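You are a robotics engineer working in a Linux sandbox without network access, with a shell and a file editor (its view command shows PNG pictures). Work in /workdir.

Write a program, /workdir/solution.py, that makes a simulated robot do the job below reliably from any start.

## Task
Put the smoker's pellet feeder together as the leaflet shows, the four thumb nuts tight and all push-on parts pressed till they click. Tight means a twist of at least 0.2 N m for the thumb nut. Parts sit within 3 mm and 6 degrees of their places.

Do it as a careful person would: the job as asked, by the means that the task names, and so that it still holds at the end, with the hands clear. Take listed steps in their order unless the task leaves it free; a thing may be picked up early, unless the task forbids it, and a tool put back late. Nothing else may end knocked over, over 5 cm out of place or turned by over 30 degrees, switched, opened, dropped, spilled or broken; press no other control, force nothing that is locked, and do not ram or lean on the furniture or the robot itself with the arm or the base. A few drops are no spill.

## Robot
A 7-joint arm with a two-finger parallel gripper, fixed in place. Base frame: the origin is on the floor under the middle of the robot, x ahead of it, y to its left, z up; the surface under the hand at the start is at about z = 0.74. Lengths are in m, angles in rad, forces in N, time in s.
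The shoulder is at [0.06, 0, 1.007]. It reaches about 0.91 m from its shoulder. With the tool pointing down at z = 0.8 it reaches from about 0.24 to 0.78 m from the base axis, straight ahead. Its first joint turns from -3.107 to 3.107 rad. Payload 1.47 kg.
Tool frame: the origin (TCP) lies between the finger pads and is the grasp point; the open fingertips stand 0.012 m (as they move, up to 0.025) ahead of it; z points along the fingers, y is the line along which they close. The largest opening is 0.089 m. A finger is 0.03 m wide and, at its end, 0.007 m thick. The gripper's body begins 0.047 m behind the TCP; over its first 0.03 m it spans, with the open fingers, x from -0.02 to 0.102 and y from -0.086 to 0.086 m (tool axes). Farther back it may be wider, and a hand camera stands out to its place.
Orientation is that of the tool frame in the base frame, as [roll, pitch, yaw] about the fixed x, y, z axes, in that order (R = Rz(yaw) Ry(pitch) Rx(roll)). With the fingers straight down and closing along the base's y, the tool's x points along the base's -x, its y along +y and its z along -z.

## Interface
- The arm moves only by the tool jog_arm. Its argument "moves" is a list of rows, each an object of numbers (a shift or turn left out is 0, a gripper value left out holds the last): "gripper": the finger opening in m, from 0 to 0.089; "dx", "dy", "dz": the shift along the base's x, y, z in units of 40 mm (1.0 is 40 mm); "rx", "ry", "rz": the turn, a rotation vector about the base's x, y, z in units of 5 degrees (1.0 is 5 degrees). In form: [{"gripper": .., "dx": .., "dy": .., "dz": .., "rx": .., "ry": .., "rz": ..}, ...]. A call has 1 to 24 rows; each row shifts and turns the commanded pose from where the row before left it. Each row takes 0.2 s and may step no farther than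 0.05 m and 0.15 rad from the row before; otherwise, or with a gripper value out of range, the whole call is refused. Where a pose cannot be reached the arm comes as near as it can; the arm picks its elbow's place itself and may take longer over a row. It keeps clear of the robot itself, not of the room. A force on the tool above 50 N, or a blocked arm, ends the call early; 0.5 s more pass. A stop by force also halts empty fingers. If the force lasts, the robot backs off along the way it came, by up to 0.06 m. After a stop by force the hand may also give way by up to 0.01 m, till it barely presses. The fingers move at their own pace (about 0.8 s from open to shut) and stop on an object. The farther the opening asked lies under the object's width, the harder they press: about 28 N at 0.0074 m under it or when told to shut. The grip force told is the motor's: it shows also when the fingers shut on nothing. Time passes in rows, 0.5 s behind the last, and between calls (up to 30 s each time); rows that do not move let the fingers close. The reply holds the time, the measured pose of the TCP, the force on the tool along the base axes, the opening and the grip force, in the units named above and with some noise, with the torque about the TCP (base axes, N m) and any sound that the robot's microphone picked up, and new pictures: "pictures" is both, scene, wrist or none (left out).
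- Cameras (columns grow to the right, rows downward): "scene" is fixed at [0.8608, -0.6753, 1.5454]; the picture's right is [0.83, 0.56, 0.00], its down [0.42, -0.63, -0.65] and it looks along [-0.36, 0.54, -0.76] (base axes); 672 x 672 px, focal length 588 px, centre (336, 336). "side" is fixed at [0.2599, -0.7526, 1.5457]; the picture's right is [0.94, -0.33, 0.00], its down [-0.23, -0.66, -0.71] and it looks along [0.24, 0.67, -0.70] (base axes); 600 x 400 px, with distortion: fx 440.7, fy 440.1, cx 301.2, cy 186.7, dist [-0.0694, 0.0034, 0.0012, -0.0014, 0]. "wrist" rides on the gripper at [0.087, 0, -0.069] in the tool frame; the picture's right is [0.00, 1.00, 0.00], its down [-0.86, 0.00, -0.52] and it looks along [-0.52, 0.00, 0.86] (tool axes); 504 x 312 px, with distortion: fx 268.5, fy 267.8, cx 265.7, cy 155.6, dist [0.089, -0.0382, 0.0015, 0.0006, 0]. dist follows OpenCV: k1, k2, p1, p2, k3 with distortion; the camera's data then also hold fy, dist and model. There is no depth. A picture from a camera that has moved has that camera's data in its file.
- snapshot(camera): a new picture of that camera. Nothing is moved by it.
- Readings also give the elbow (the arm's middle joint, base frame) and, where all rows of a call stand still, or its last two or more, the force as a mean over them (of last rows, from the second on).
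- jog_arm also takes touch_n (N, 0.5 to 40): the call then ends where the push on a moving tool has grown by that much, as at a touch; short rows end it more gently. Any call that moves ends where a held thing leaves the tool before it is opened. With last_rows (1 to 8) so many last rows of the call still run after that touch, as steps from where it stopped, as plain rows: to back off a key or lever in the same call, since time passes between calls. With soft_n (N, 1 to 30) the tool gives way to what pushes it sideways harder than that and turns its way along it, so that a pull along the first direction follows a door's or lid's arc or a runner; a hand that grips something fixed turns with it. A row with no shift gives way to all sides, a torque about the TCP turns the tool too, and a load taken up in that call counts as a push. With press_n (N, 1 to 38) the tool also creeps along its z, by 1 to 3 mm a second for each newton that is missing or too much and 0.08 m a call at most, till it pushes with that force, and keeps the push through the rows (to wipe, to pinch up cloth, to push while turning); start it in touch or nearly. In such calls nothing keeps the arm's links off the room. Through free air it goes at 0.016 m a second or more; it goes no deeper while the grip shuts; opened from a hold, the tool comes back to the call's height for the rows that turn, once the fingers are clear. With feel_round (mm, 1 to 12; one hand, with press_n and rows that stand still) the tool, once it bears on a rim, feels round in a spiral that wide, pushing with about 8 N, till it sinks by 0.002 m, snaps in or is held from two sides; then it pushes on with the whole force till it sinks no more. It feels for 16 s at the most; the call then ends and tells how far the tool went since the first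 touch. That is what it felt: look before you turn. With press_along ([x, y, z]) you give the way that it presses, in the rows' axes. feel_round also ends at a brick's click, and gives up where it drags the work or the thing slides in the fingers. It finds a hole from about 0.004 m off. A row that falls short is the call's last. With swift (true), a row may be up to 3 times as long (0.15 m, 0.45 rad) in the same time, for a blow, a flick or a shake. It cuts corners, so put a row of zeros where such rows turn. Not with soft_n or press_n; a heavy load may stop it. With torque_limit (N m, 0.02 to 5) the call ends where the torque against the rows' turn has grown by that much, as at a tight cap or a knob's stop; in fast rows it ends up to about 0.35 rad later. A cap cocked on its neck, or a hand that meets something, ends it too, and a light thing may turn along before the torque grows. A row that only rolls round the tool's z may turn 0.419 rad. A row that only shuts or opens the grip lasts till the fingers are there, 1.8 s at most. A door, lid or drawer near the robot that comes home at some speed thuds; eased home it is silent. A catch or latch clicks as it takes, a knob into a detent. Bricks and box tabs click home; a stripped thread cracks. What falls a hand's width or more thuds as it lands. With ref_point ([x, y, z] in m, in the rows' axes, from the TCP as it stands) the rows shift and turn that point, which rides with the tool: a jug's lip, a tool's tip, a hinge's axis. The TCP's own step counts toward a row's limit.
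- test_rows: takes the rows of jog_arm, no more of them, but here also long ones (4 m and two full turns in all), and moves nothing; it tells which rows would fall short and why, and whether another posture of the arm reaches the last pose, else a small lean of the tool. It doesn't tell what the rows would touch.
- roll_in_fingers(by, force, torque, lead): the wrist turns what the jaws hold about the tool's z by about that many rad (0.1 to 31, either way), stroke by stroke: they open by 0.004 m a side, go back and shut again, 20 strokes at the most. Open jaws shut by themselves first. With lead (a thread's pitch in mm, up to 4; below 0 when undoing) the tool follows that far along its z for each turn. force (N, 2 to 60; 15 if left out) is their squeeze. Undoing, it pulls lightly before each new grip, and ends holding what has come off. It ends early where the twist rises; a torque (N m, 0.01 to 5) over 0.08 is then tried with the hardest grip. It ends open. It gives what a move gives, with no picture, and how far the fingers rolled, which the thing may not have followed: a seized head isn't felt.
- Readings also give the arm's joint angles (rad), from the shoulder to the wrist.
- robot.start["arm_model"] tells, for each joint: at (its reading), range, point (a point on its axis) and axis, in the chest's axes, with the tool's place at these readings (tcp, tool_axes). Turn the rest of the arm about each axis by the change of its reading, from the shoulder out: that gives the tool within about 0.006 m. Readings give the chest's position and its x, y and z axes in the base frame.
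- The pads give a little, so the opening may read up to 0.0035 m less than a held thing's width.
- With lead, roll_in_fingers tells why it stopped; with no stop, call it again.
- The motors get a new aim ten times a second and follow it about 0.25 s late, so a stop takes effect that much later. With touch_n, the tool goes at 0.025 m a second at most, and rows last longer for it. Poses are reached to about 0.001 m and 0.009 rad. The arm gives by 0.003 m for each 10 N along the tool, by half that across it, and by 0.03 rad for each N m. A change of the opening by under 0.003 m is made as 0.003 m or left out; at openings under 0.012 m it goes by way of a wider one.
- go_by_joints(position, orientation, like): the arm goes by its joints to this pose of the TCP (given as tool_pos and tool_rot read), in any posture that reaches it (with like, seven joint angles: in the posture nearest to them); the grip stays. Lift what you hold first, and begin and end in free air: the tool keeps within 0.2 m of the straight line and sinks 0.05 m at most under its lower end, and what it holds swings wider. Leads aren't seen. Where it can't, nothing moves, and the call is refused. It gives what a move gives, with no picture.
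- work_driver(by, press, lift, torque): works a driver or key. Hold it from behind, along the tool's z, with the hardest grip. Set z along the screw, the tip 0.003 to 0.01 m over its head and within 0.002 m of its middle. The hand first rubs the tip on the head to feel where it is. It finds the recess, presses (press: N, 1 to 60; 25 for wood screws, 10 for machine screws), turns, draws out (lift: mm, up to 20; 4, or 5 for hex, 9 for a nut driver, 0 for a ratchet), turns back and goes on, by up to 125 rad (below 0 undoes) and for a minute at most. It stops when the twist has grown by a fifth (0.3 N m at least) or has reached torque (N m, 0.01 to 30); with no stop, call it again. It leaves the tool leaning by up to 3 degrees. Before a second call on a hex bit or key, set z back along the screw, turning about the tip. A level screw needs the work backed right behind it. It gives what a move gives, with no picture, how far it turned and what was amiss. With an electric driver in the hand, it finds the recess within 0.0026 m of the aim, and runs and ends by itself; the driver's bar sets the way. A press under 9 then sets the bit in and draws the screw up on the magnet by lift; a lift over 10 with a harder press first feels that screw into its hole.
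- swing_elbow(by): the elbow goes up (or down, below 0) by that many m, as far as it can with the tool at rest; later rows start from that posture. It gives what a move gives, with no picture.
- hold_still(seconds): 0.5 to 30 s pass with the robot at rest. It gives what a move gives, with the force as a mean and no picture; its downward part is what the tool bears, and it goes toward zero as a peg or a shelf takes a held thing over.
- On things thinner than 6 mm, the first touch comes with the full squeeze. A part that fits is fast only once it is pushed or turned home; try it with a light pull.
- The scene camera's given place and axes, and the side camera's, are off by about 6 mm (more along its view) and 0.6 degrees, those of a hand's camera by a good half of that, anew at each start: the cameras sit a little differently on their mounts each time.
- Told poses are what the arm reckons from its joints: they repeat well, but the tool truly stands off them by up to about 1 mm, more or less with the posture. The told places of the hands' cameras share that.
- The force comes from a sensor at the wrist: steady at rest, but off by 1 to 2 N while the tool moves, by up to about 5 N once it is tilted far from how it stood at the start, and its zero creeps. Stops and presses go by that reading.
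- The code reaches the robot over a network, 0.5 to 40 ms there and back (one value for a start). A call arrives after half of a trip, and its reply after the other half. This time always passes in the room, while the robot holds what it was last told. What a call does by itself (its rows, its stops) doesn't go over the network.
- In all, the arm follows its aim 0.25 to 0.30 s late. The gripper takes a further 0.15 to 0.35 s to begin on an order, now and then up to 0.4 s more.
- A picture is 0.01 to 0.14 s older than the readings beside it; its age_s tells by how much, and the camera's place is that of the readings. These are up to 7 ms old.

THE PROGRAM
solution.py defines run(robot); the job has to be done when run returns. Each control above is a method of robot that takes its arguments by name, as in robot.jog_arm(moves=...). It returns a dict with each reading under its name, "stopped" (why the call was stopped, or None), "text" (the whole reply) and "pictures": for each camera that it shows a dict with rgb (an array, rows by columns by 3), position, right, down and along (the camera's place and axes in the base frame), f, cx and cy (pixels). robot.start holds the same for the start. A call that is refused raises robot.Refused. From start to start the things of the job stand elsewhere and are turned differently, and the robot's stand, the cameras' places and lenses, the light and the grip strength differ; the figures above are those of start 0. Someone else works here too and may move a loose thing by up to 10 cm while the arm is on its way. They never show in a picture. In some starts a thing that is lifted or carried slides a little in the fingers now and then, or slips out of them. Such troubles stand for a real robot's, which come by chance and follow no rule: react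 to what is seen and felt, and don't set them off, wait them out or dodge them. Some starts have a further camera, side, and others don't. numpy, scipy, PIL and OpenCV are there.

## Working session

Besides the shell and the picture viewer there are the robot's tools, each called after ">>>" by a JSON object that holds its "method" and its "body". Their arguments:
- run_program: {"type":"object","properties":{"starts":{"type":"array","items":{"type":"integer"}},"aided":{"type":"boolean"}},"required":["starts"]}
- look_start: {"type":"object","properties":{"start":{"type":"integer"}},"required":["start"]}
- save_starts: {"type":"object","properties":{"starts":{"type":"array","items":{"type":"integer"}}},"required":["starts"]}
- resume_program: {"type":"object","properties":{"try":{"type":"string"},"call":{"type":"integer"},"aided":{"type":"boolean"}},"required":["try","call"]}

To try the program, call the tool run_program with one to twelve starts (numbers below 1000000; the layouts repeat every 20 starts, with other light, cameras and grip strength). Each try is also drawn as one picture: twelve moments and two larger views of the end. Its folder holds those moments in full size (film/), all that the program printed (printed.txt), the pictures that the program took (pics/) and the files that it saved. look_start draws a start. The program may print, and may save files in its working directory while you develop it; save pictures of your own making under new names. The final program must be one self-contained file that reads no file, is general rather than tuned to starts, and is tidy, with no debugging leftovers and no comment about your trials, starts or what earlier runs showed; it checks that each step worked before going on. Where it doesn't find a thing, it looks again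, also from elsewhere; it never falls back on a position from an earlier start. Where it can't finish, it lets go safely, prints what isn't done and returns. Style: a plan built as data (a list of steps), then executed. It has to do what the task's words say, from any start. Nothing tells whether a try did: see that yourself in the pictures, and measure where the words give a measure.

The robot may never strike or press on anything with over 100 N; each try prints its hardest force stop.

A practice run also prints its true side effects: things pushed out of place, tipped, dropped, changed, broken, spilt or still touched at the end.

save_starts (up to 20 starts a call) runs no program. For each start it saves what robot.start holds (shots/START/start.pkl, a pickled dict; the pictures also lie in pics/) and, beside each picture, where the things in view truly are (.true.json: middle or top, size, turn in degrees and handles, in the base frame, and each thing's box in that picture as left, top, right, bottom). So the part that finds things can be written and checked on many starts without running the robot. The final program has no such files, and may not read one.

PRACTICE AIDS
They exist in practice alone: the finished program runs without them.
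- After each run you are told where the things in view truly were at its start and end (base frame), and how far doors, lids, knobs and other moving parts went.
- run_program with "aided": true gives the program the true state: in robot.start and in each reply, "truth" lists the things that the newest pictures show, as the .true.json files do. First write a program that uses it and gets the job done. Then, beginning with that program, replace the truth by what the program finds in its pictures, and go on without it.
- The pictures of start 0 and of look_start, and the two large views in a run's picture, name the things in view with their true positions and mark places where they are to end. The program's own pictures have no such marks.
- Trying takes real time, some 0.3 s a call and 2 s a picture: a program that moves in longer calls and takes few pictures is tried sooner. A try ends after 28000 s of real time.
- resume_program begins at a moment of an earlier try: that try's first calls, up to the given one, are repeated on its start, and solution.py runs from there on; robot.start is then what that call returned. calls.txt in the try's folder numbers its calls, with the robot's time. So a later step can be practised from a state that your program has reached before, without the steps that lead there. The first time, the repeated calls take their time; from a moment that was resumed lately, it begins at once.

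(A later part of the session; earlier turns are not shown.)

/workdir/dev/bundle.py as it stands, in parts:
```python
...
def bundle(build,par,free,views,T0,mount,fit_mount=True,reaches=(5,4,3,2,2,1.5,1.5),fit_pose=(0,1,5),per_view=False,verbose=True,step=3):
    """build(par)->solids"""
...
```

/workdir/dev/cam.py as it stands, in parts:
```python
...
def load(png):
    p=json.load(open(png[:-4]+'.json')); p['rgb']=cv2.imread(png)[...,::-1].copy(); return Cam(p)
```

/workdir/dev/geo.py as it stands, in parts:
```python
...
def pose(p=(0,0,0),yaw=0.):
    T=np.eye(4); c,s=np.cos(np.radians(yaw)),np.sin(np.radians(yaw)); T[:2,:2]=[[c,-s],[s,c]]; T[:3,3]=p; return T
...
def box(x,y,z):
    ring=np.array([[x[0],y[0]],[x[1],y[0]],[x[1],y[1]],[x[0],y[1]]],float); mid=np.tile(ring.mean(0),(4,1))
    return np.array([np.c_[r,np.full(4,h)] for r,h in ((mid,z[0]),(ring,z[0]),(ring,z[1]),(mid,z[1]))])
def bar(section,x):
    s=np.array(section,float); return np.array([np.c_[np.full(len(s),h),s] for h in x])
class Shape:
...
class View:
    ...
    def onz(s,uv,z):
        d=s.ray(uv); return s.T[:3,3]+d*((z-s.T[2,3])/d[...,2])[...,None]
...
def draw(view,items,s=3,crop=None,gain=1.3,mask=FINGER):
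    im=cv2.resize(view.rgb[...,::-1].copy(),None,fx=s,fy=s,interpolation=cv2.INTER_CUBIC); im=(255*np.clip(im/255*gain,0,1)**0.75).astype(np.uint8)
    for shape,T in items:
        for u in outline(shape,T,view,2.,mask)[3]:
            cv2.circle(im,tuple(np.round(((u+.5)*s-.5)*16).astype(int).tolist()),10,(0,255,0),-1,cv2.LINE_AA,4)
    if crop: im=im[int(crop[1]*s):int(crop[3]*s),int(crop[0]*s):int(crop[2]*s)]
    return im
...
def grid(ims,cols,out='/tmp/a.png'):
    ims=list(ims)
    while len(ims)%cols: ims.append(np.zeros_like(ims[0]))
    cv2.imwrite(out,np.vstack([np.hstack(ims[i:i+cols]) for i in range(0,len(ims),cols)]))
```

View /tmp/a.png

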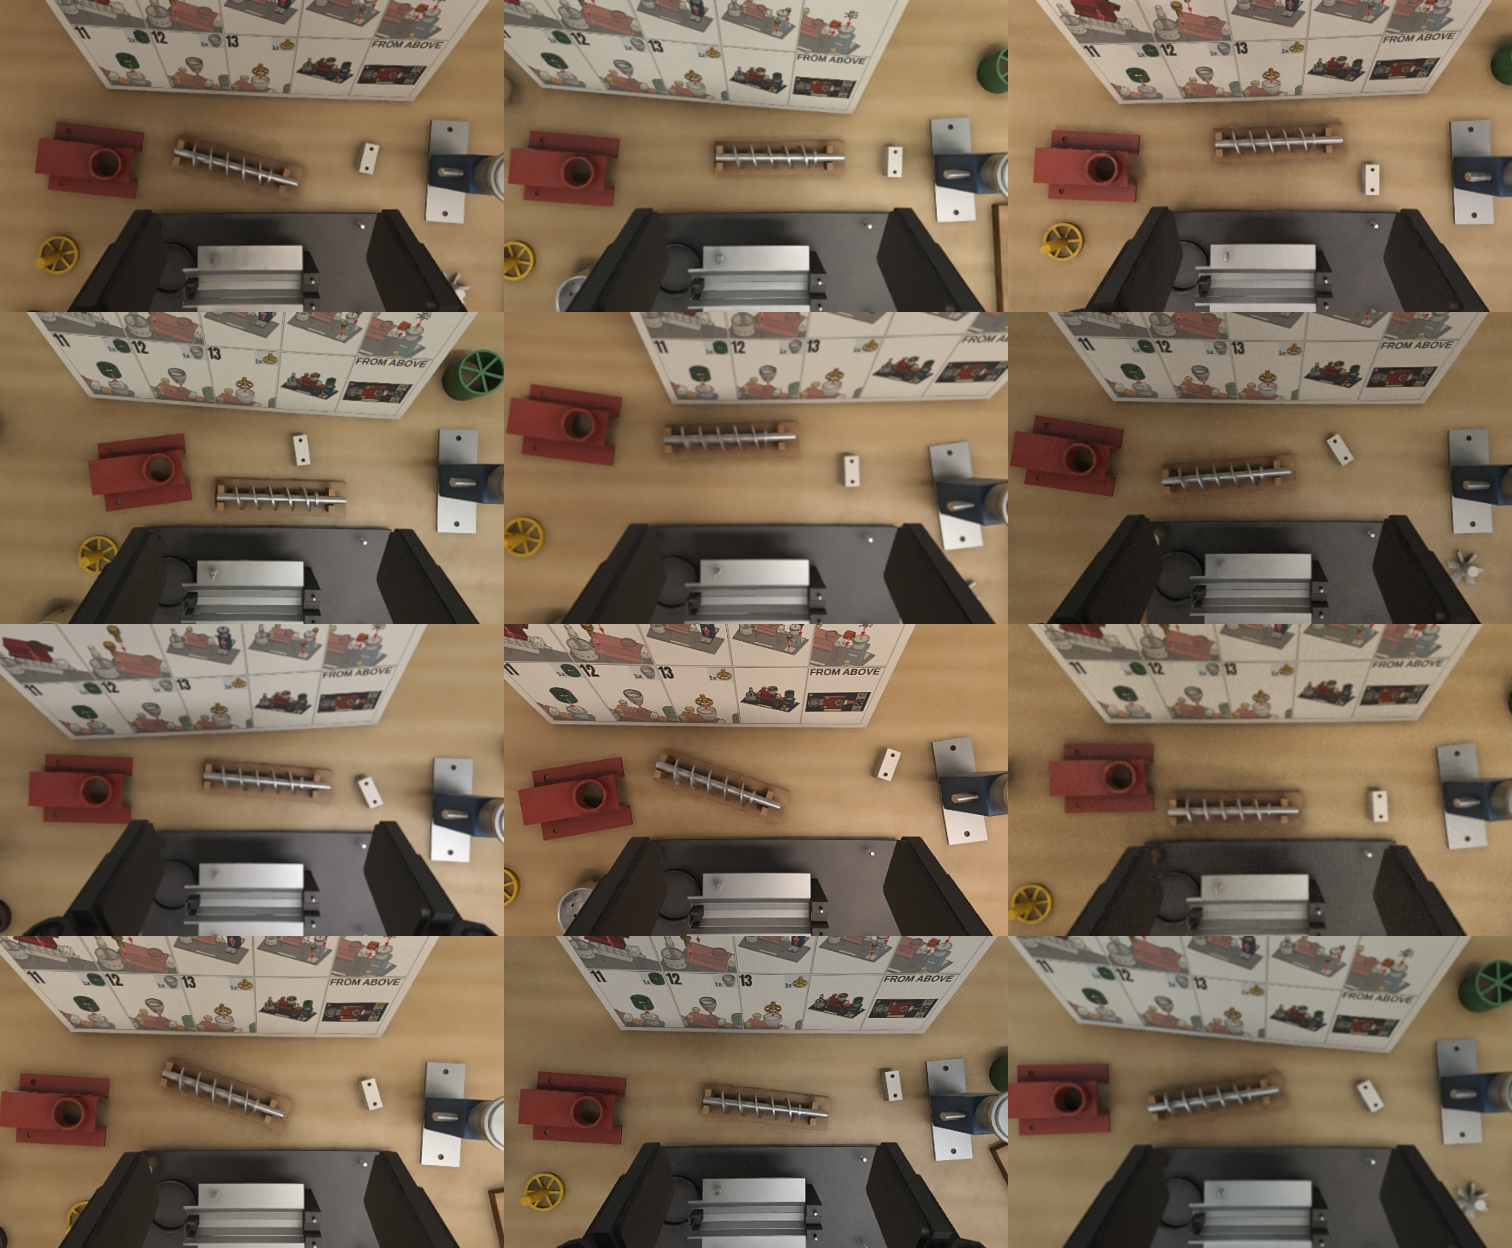

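```bash
cd /workdir/dev; python3 - <<'E'
from bundle import *
from fitbase import base
import time
par,T0,m=pickle.load(open('base0.pkl','rb'))
print({k:round(v,2) for k,v in par.items()})
out={}
for s in range(12):
    D=[pickle.load(open(f'../runs/014_start{s}/{k}.pkl','rb')) for k in ('s0','s2','s4','s5','b0','b1','b2','b3','b4')]
    Cs=[]
    for p,st,_ in D:
        T=np.eye(4); T[:3,:3]=Rot.from_euler('xyz',st['tool_rot']).as_matrix(); T[:3,3]=st['tool_pos']
        Cs.append((np.linalg.inv(T)@View(p).told)[:3,3]*1e3)
    print('==',s,np.mean(Cs,0).round(2),np.std(Cs,0).round(2))
    views=[View(d[0]) for d in D]; t=time.time()
    _,T,m,_=bundle(base,par,[],views,pose([.57,0,.74],-90),np.eye(4),reaches=(12,9,6,4,3,2,1.5),verbose=False)
    _,T,m,pv=bundle(base,par,[],views,T,m,reaches=(2,1.5),per_view=True,fit_pose=(0,1,2,5))
    print((pv*1e3).std(0).round(2),np.abs(pv*1e3).max(0).round(2),round(time.time()-t,1)); out[s]=(T,m)
pickle.dump(out,open('cal14.pkl','wb'))
E
```

```text
{'L': np.float64(169.47), 'W': np.float64(71.6), 'H': np.float64(9.45), 'ri': np.float64(30.42), 'ro': np.float64(33.99), 'rh': np.float64(16.34), 'rx': np.float64(-128.03), 'si': np.float64(5.04), 'so': np.float64(11.11), 'sh': np.float64(43.25), 'sx': np.float64(-152.06), 'sy': np.float64(54.01), 'lx0': np.float64(-60.15), 'lx1': np.float64(40.09), 'ly0': np.float64(-67.94), 'ly1': np.float64(-51.63), 'bx0': np.float64(42.98), 'bx1': np.float64(60.71), 'bw': np.float64(19.88), 'bz': np.float64(67.33), 'bh': np.float64(77.87), 'bi': np.float64(5.64), 'mr': np.float64(2.84), 'mh': np.float64(25.32), 'mx': np.float64(127.93), 'my': np.float64(58.01), 'cr': np.float64(2.91), 'ch': np.float64(83.45), 'cx': np.float64(-58.18), 'cy': np.float64(35.97), 'pr': np.float64(1.9), 'ph': np.float64(84.97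), 'px': np.float64(51.87), 'py': np.float64(13.5), 'fx0': np.float64(-78.07), 'fx1': np.float64(42.86), 'fy0': np.float64(18.97), 'fy1': np.float64(46.92), 'fz': np.float64(68.14), 'ft': np.float64(0.0), 'kx0': np.float64(-89.68), 'kx1': np.float64(-80.19), 'ky0': np.float64(5.87), 'ky1': np.float64(9.04), 'kz': np.float64(76.6), 'tx': np.float64(-94.99)}
== 0 [ 86.63  -0.4  -69.48] [0.45 0.51 0.14]
med res 0.192 in.5 0.80 n 8065

pose [5.6978e+02 4.7000e-01 7.4032e+02] [  0.     0.   -90.06]
mount [-0.28 -0.85 -3.57] [-0.066  0.072  0.041]
[0.11 0.16 0.19] [0.18 0.43 0.43] 2.6
== 1 [ 8.639e+01  1.000e-02 -6.957e+01] [0.42 0.42 0.2 ]
med res 0.205 in.5 0.78 n 8212

pose [5.6914e+02 2.4000e-01 7.3934e+02] [  0.     0.   -90.03]
mount [-1.22  0.21  2.31] [-0.056  0.081  0.18 ]
[0.11 0.09 0.22] [0.26 0.14 0.4 ] 2.3
== 2 [ 86.31   0.29 -69.69] [0.42 0.49 0.3 ]
med res 0.220 in.5 0.77 n 8119

pose [ 5.6938e+02 -1.9000e-01  7.3969e+02] [  0.     0.   -90.03]
mount [-3.5  -0.63 -1.64] [-0.144 -0.31  -0.448]
[0.12 0.11 0.16] [0.21 0.21 0.36] 2.0
== 3 [ 87.04  -0.44 -69.34] [0.67 0.61 0.2 ]
med res 0.216 in.5 0.78 n 8056

pose [571.27   1.19 740.14] [  0.   0. -90.]
mount [-2.73 -2.27  2.93] [ 0.106  0.086 -0.293]
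[0.13 0.17 0.15] [0.21 0.27 0.28] 2.0
== 4 [ 86.87   0.39 -69.28] [0.37 0.59 0.13]
med res 0.235 in.5 0.78 n 7846

pose [570.37  -0.89 739.33] [  0.     0.   -90.04]
mount [-2.41 -0.12  7.62] [-0.107  0.281  0.036]
[0.07 0.09 0.14] [0.12 0.16 0.22] 2.1
== 5 [ 8.633e+01  2.000e-02 -6.957e+01] [0.44 0.36 0.22]
med res 0.227 in.5 0.79 n 7896

pose [ 5.6890e+02 -3.3000e-01  7.3904e+02] [  0.     0.   -90.07]
mount [2.97 2.   3.8 ] [-0.124 -0.123 -0.07 ]
[0.12 0.09 0.14] [0.24 0.2  0.26] 2.1
== 6 [ 86.51  -0.47 -69.57] [0.42 0.72 0.26]
med res 0.259 in.5 0.76 n 7333

pose [570.32   1.91 739.75] [  0.     0.   -90.03]
mount [ 1.91  2.89 -2.23] [-0.639 -0.483  0.056]
[0.28 0.29 0.23] [0.48 0.51 0.36] 2.0
== 7 [ 87.1    0.14 -69.35] [0.51 0.61 0.18]
med res 0.213 in.5 0.80 n 8208

pose [ 5.7063e+02 -4.8000e-01  7.3909e+02] [  0.     0.   -90.02]
mount [-1.52 -0.64  6.74] [ 0.03  -0.169  0.262]
[0.15 0.17 0.11] [0.28 0.39 0.24] 2.1
== 8 [ 87.03  -0.37 -69.24] [0.58 0.45 0.19]
med res 0.298 in.5 0.74 n 7381

pose [5.7088e+02 7.3000e-01 7.3984e+02] [  0.     0.   -90.01]
mount [ 2.08 -4.39  2.76] [0.123 0.232 0.134]
[0.15 0.13 0.13] [0.28 0.24 0.28] 2.2
== 9 [ 86.4    0.21 -69.6 ] [0.42 0.32 0.23]
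med res 0.255 in.5 0.78 n 8328

pose [568.25  -1.11 739.58] [  0.    0.  -90.1]
mount [ 2.59 -2.9   0.01] [-0.238 -0.147  0.032]
[0.21 0.4  0.22] [0.33 0.83 0.34] 2.2
== 10 [ 8.728e+01  5.000e-02 -6.914e+01] [0.64 0.41 0.28]
med res 0.227 in.5 0.77 n 8073

pose [ 5.7071e+02 -2.3000e-01  7.3982e+02] [  0.     0.   -90.01]
mount [-0.97 -1.22 -7.44] [-0.273  0.359 -0.038]
[0.04 0.16 0.13] [0.06 0.27 0.31] 2.1
== 11 [ 8.638e+01  8.000e-02 -6.968e+01] [0.48 0.4  0.11]
med res 0.278 in.5 0.72 n 7380

pose [ 5.6875e+02 -1.9000e-01  7.3950e+02] [  0.     0.   -89.96]
mount [-0.02  0.24  3.6 ] [-0.195  0.065 -0.104]
[0.1  0.12 0.14] [0.19 0.23 0.28] 2.2
```

```bash
cd /workdir/dev; python3 - <<'E'
from geo import *
np.set_printoptions(suppress=True,linewidth=200)
for s in (3,6,10):
    ks=('s0','s1','s2','s3','s4','s5','b0','b1','b2','b3','b4')
    D=[pickle.load(open(f'../runs/014_start{s}/{k}.pkl','rb')) for k in ks]
    for k,(p,st,_) in zip(ks,D):
        T=np.eye(4); T[:3,:3]=Rot.from_euler('xyz',st['tool_rot']).as_matrix(); T[:3,3]=st['tool_pos']
        C=np.linalg.inv(T)@View(p).told
        R0=np.array([[0,1,0],[-.856,0,-.517],[-.517,0,.856]]).T
        print(s,k,(C[:3,3]*1e3).round(2),(T[:3,:3]@(C[:3,3]*1e3-[86.7,0,-69.45])).round(2),np.degrees(Rot.from_matrix(C[:3,:3]@R0.T).as_rotvec()).round(2),p.get('age_s'),st['tool_pos'],p['position'])
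print(D[0][0].keys())
E
```

```text
3 s0 [ 87.35  -0.77 -69.08] [0.75 0.77 0.02] [ 0.    0.04 -0.01] 0.039 [0.4136, -0.3011, 1.0172] [ 0.4529 -0.3005  1.1214]
3 s1 [ 87.18  -1.08 -69.18] [0.55 1.09 0.02] [-0.01  0.05 -0.03] 0.031 [0.6839, -0.301, 1.0176] [ 0.723  -0.2998  1.1218]
3 s2 [ 87.47  -0.76 -69.47] [0.65 0.77 0.42] [0.03 0.05 0.01] 0.032 [0.6833, -0.0012, 1.0172] [ 0.7225 -0.0002  1.1218]
3 s3 [ 87.1   -0.91 -69.23] [0.45 0.91 0.02] [ 0.05  0.05 -0.06] 0.047 [0.6837, 0.2991, 1.0173] [0.7227 0.3001 1.1215]
3 s4 [ 87.44  -0.51 -69.03] [0.85 0.51 0.02] [ 0.09  0.03 -0.06] 0.04 [0.4135, 0.2985, 1.0168] [0.4529 0.2991 1.121 ]
3 s5 [ 87.34  -1.11 -69.44] [0.55 1.11 0.32] [ 0.01  0.05 -0.07] 0.041 [0.4132, -0.0007, 1.0165] [0.4523 0.0005 1.121 ]
3 b0 [ 87.21  -0.69 -69.25] [0.54 0.69 0.03] [-0.04  0.1  -0.  ] 0.025 [0.5458, -0.0002, 0.911] [0.5958 0.0007 1.0105]
3 b1 [ 87.7    0.32 -69.3 ] [ 0.32  1.   -0.15] [-0.01 -0.01 -0.08] 0.042 [0.5711, -0.0039, 0.9106] [0.5711 0.0838 0.9799]
3 b2 [ 87.24  -0.95 -69.39] [ 0.53  0.96 -0.06] [-0.04 -0.04  0.01] 0.029 [0.5979, -0.0002, 0.9112] [0.6852 0.0013 0.9805]
3 b3 [ 85.86  -0.37 -69.73] [0.37 0.84 0.28] [ 0.04 -0.02  0.02] 0.039 [0.5709, 0.0031, 0.9103] [ 0.5719 -0.0831  0.9796]
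3 b4 [ 85.76   0.91 -69.36] [ 0.56  1.18 -0.09] [ 0.03 -0.07 -0.01] 0.029 [0.5457, -0.0096, 0.9108] [ 0.4648 -0.0387  0.9799]
6 s0 [ 86.48  -0.91 -69.95] [-0.45  0.91  0.32] [ 0.13  0.07 -0.1 ] 0.11 [0.4132, -0.2998, 1.0167] [ 0.4513 -0.299   1.1212]
6 s1 [ 86.19  -1.13 -69.66] [-0.55  1.13 -0.08] [ 0.14  0.05 -0.04] 0.124 [0.6842, -0.2992, 1.0167] [ 0.7222 -0.2981  1.1208]
6 s2 [ 86.32  -0.83 -69.7 ] [-0.45  0.83  0.02] [ 0.09  0.15 -0.06] 0.125 [0.6837, 0.0004, 1.0176] [0.7218 0.0012 1.1218]
6 s3 [ 86.41  -0.87 -69.83] [-0.45  0.87  0.18] [ 0.14  0.09 -0.09] 0.116 [0.6837, 0.3006, 1.0168] [0.7217 0.3014 1.1212]
6 s4 [ 86.75  -0.77 -69.63] [-0.05  0.77  0.18] [ 0.16  0.09 -0.13] 0.114 [0.4132, 0.3009, 1.017] [0.4516 0.3016 1.1214]
6 s5 [ 86.51  -0.8  -69.82] [-0.35  0.79  0.22] [ 0.15  0.13 -0.03] 0.138 [0.4133, 0.0006, 1.0167] [0.4515 0.0015 1.1211]
6 b0 [ 86.48  -1.14 -69.6 ] [-0.26  1.14  0.04] [ 0.14  0.04 -0.17] 0.118 [0.5457, 0.0001, 0.9106] [0.5943 0.0013 1.0104]
6 b1 [ 87.46  -0.42 -69.27] [-0.42  0.76 -0.18] [-0.1   0.09 -0.15] 0.122 [0.5708, -0.0026, 0.9111] [0.5703 0.085  0.9802]
6 b2 [ 86.26  -1.02 -69.67] [-0.44  1.01  0.22] [ 0.01  0.12 -0.1 ] 0.138 [0.5974, 0.0009, 0.9103] [0.6838 0.0017 0.9798]
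6 b3 [ 85.8   0.6 -69.4] [-0.61  0.9  -0.05] [ 0.12 -0.1  -0.15] 0.13 [0.571, 0.0042, 0.9105] [ 0.5703 -0.0816  0.9799]
6 b4 [ 86.51   1.02 -69.08] [-0.18  1.02 -0.38] [ 0.   -0.13 -0.08] 0.122 [0.546, -0.0079, 0.9109] [ 0.4643 -0.0368  0.9798]
10 s0 [ 87.38   0.33 -68.94] [ 0.85 -0.33 -0.08] [0.08 0.01 0.06] 0.033 [0.4123, -0.3011, 1.0164] [ 0.4517 -0.3014  1.1205]
10 s1 [ 87.3    0.33 -68.99] [ 0.75 -0.33 -0.08] [0.09 0.01 0.03] 0.045 [0.6818, -0.3007, 1.0167] [ 0.7211 -0.301   1.1208]
10 s2 [ 87.85   0.23 -69.13] [ 1.15 -0.23  0.32] [ 0.06 -0.01  0.07] 0.036 [0.6815, -0.0008, 1.0164] [ 0.7212 -0.001   1.1209]
10 s3 [ 87.74   0.23 -68.96] [ 1.15 -0.23  0.12] [ 0.04 -0.    0.03] 0.047 [0.6815, 0.2991, 1.016] [0.7212 0.2989 1.1203]
10 s4 [ 87.81   0.33 -68.68] [ 1.35 -0.33 -0.08] [ 0.03 -0.03  0.06] 0.049 [0.4116, 0.2986, 1.0163] [0.4515 0.2983 1.1204]
10 s5 [ 87.64   0.13 -68.79] [ 1.15 -0.13 -0.08] [ 0.07 -0.04  0.04] 0.027 [0.4114, -0.001, 1.016] [ 0.4511 -0.0011  1.1201]
10 b0 [ 87.57   0.15 -69.08] [ 0.94 -0.15  0.04] [ 0.07 -0.05  0.07] 0.028 [0.5433, -0.0014, 0.9101] [ 0.5931 -0.0013  1.0099]
10 b1 [ 86.3    0.58 -69.4 ] [ 0.58 -0.4  -0.05] [ 0.02  0.12 -0.03] 0.02 [0.5697, -0.0042, 0.9101] [0.5702 0.0821 0.9795]
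10 b2 [ 87.89  -0.03 -69.26] [ 1.19  0.03 -0.19] [ 0.13 -0.07 -0.04] 0.032 [0.596, -0.0012, 0.9105] [ 0.6841 -0.0008  0.9795]
10 b3 [ 87.06  -0.79 -69.48] [ 0.79 -0.36  0.02] [ 0.02 -0.08  0.02] 0.033 [0.5694, 0.0025, 0.91] [ 0.5706 -0.0847  0.9793]
10 b4 [ 86.05  -0.49 -69.47] [ 0.78 -0.23  0.02] [-0.12 -0.05 -0.03] 0.045 [0.5445, -0.0096, 0.9099] [ 0.4637 -0.0396  0.9792]
dict_keys(['position', 'right', 'down', 'along', 'f', 'cx', 'cy', 'fy', 'dist', 'model', 'age_s', 'rgb'])
```

```bash
cd /workdir/dev; python3 - <<'E'
from bundle import *
np.set_printoptions(suppress=True,linewidth=200)
cal=pickle.load(open('cal14.pkl','rb'))
def leaf(p):
    a=np.radians(p['lean']); return [bar([(0,p['z']),(p['L']*np.sin(a),p['z']+p['L']*np.cos(a))],(-p['W'],p['W']))]
def board(p): return [box((-p['a'],p['a']),(-p['b'],p['b']),(0,p['h']))]
def cradle(p): return [box((p['x0'],p['x1']),(-p['b'],p['b']),(0,p['h']))]+[box((s*p['k0']+p['kc'],s*p['k1']+p['kc']),(t*p['i'],t*p['o']),(p['h'],p['kh'])) for s in (-1,1) for t in (-1,1)]
ims=[]
for s,(c,yaw) in {3:((.809,-.06),-93.5),2:((.815,-.01),-88),5:((.815,0),-90)}.items():
    T0,m=cal[s]; D={k:pickle.load(open(f'../runs/014_start{s}/{k}.pkl','rb')) for k in ('s0','s1','s2','s3','b0','b1','b2','b3','b4')}
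    V={k:View(d[0],m) for k,d in D.items()}
    tr=[t for d in D.values() for t in d[2]]
    if s==3: a,b=V['s2'].onz(np.array([[90.,85],[402,107]]),.74)
    if s==2: a,b=V['s2'].onz(np.array([[112.,104],[420,94]]),.74)
    if s==5: a,b=V['s2'].onz(np.array([[105.,90],[410,92]]),.74)
    d=b-a; T=pose((a+b)/2,np.degrees(np.arctan2(d[1],d[0])))
    views=[V[k] for k in ('s1','s2','s3','b1','b3','b4')]
    par,T,_,_=bundle(leaf,dict(lean=31,z=0,L=330,W=215),['lean','z','W'],views,T,m,False,(9,7,5,4,3,2))
    ims.append(draw(V['s1'],[(Shape(leaf(par)),T)],1,gain=1))
    ig=[t for t in tr if t['name']=='igniter'][0]; T=pose([*ig['centre'][:2],.74],ig['yaw'])@pose([0,-.068,0])
    par,T1,_,_=bundle(board,dict(a=60,b=100,h=12),['a','b','h'],[V['s0'],V['s1']],T,m,False,(12,9,7,5,4,3,2)); print((np.linalg.inv(T1)@np.r_[ig['centre'],1])*1e3)
    ims.append(draw(V['s0'],[(Shape(board(par)),T1)],1,gain=1))
    ig=[t for t in tr if t['name']=='auger'][0]; T=pose([*ig['centre'][:2],.74],ig['yaw'])
    par=dict(x0=-88,x1=88,b=22,h=8,k0=65,k1=77,kc=-6,i=6,o=14,kh=32)
    par,T1,_,_=bundle(cradle,par,list(par),[V[k] for k in ('s1','s2','b0','b1','b3','b4')],T,m,False,(6,5,4,3,2),fit_pose=(1,5))
    ims.append(draw(V['b1'],[(Shape(cradle(par)),T1)],1,gain=1))
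grid(ims,3)
E
```

```text
med res 0.159 in.5 0.95 n 855
lean=29.25 z=3.49 W=210.64
pose [805.94  30.67 740.  ] [  0.     0.   -93.44]
med res 0.286 in.5 0.78 n 307
a=59.85 b=94.55 h=11.51?
pose [ 544.53 -406.19  740.  ] [   0.      0.   -106.46]
[   1.36933946   58.24541716   39.         1000.        ]
med res 0.251 in.5 0.75 n 1299
x0=-91.71 x1=88.05 b=23.78 h=8.04 k0=67.75 k1=75.54 kc=-8.30 i=6.04 o=15.93 kh=31.18
pose [684.66 -20.01 740.  ] [  0.     0.   -90.98]
med res 0.099 in.5 0.98 n 894
lean=29.99 z=5.05 W=210.26
pose [797.13   7.47 740.  ] [  0.     0.   -88.11]
med res 0.156 in.5 0.91 n 208
a=59.78 b=94.65 h=11.62?
pose [ 459.08 -383.25  740.  ] [   0.      0.   -118.21]
[  -1.03838753   60.63250489   39.         1000.        ]
med res 0.229 in.5 0.77 n 946
x0=-88.86? x1=90.15 b=24.37 h=7.38 k0=67.63 k1=75.42 kc=-6.41 i=5.55 o=16.13 kh=30.32
pose [736.74  -1.04 740.  ] [  0.     0.   -87.85]
med res 0.123 in.5 0.97 n 836
lean=30.06 z=4.21 W=210.16
pose [803.55   7.09 740.  ] [  0.     0.   -90.47]
med res 0.249 in.5 0.89 n 265
a=59.61 b=94.55 h=11.01?
pose [ 507.68 -394.05  740.  ] [  0.     0.   -89.09]
[  -0.06961721   61.32509264   39.         1000.        ]
med res 0.547 in.5 0.48 n 955
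x0=-92.64? x1=88.82 b=22.90 h=1.80 k0=67.67 k1=75.49 kc=-6.46 i=4.59 o=16.92 kh=29.55
pose [704.34  59.94 740.  ] [  0.     0.   -85.42]
```

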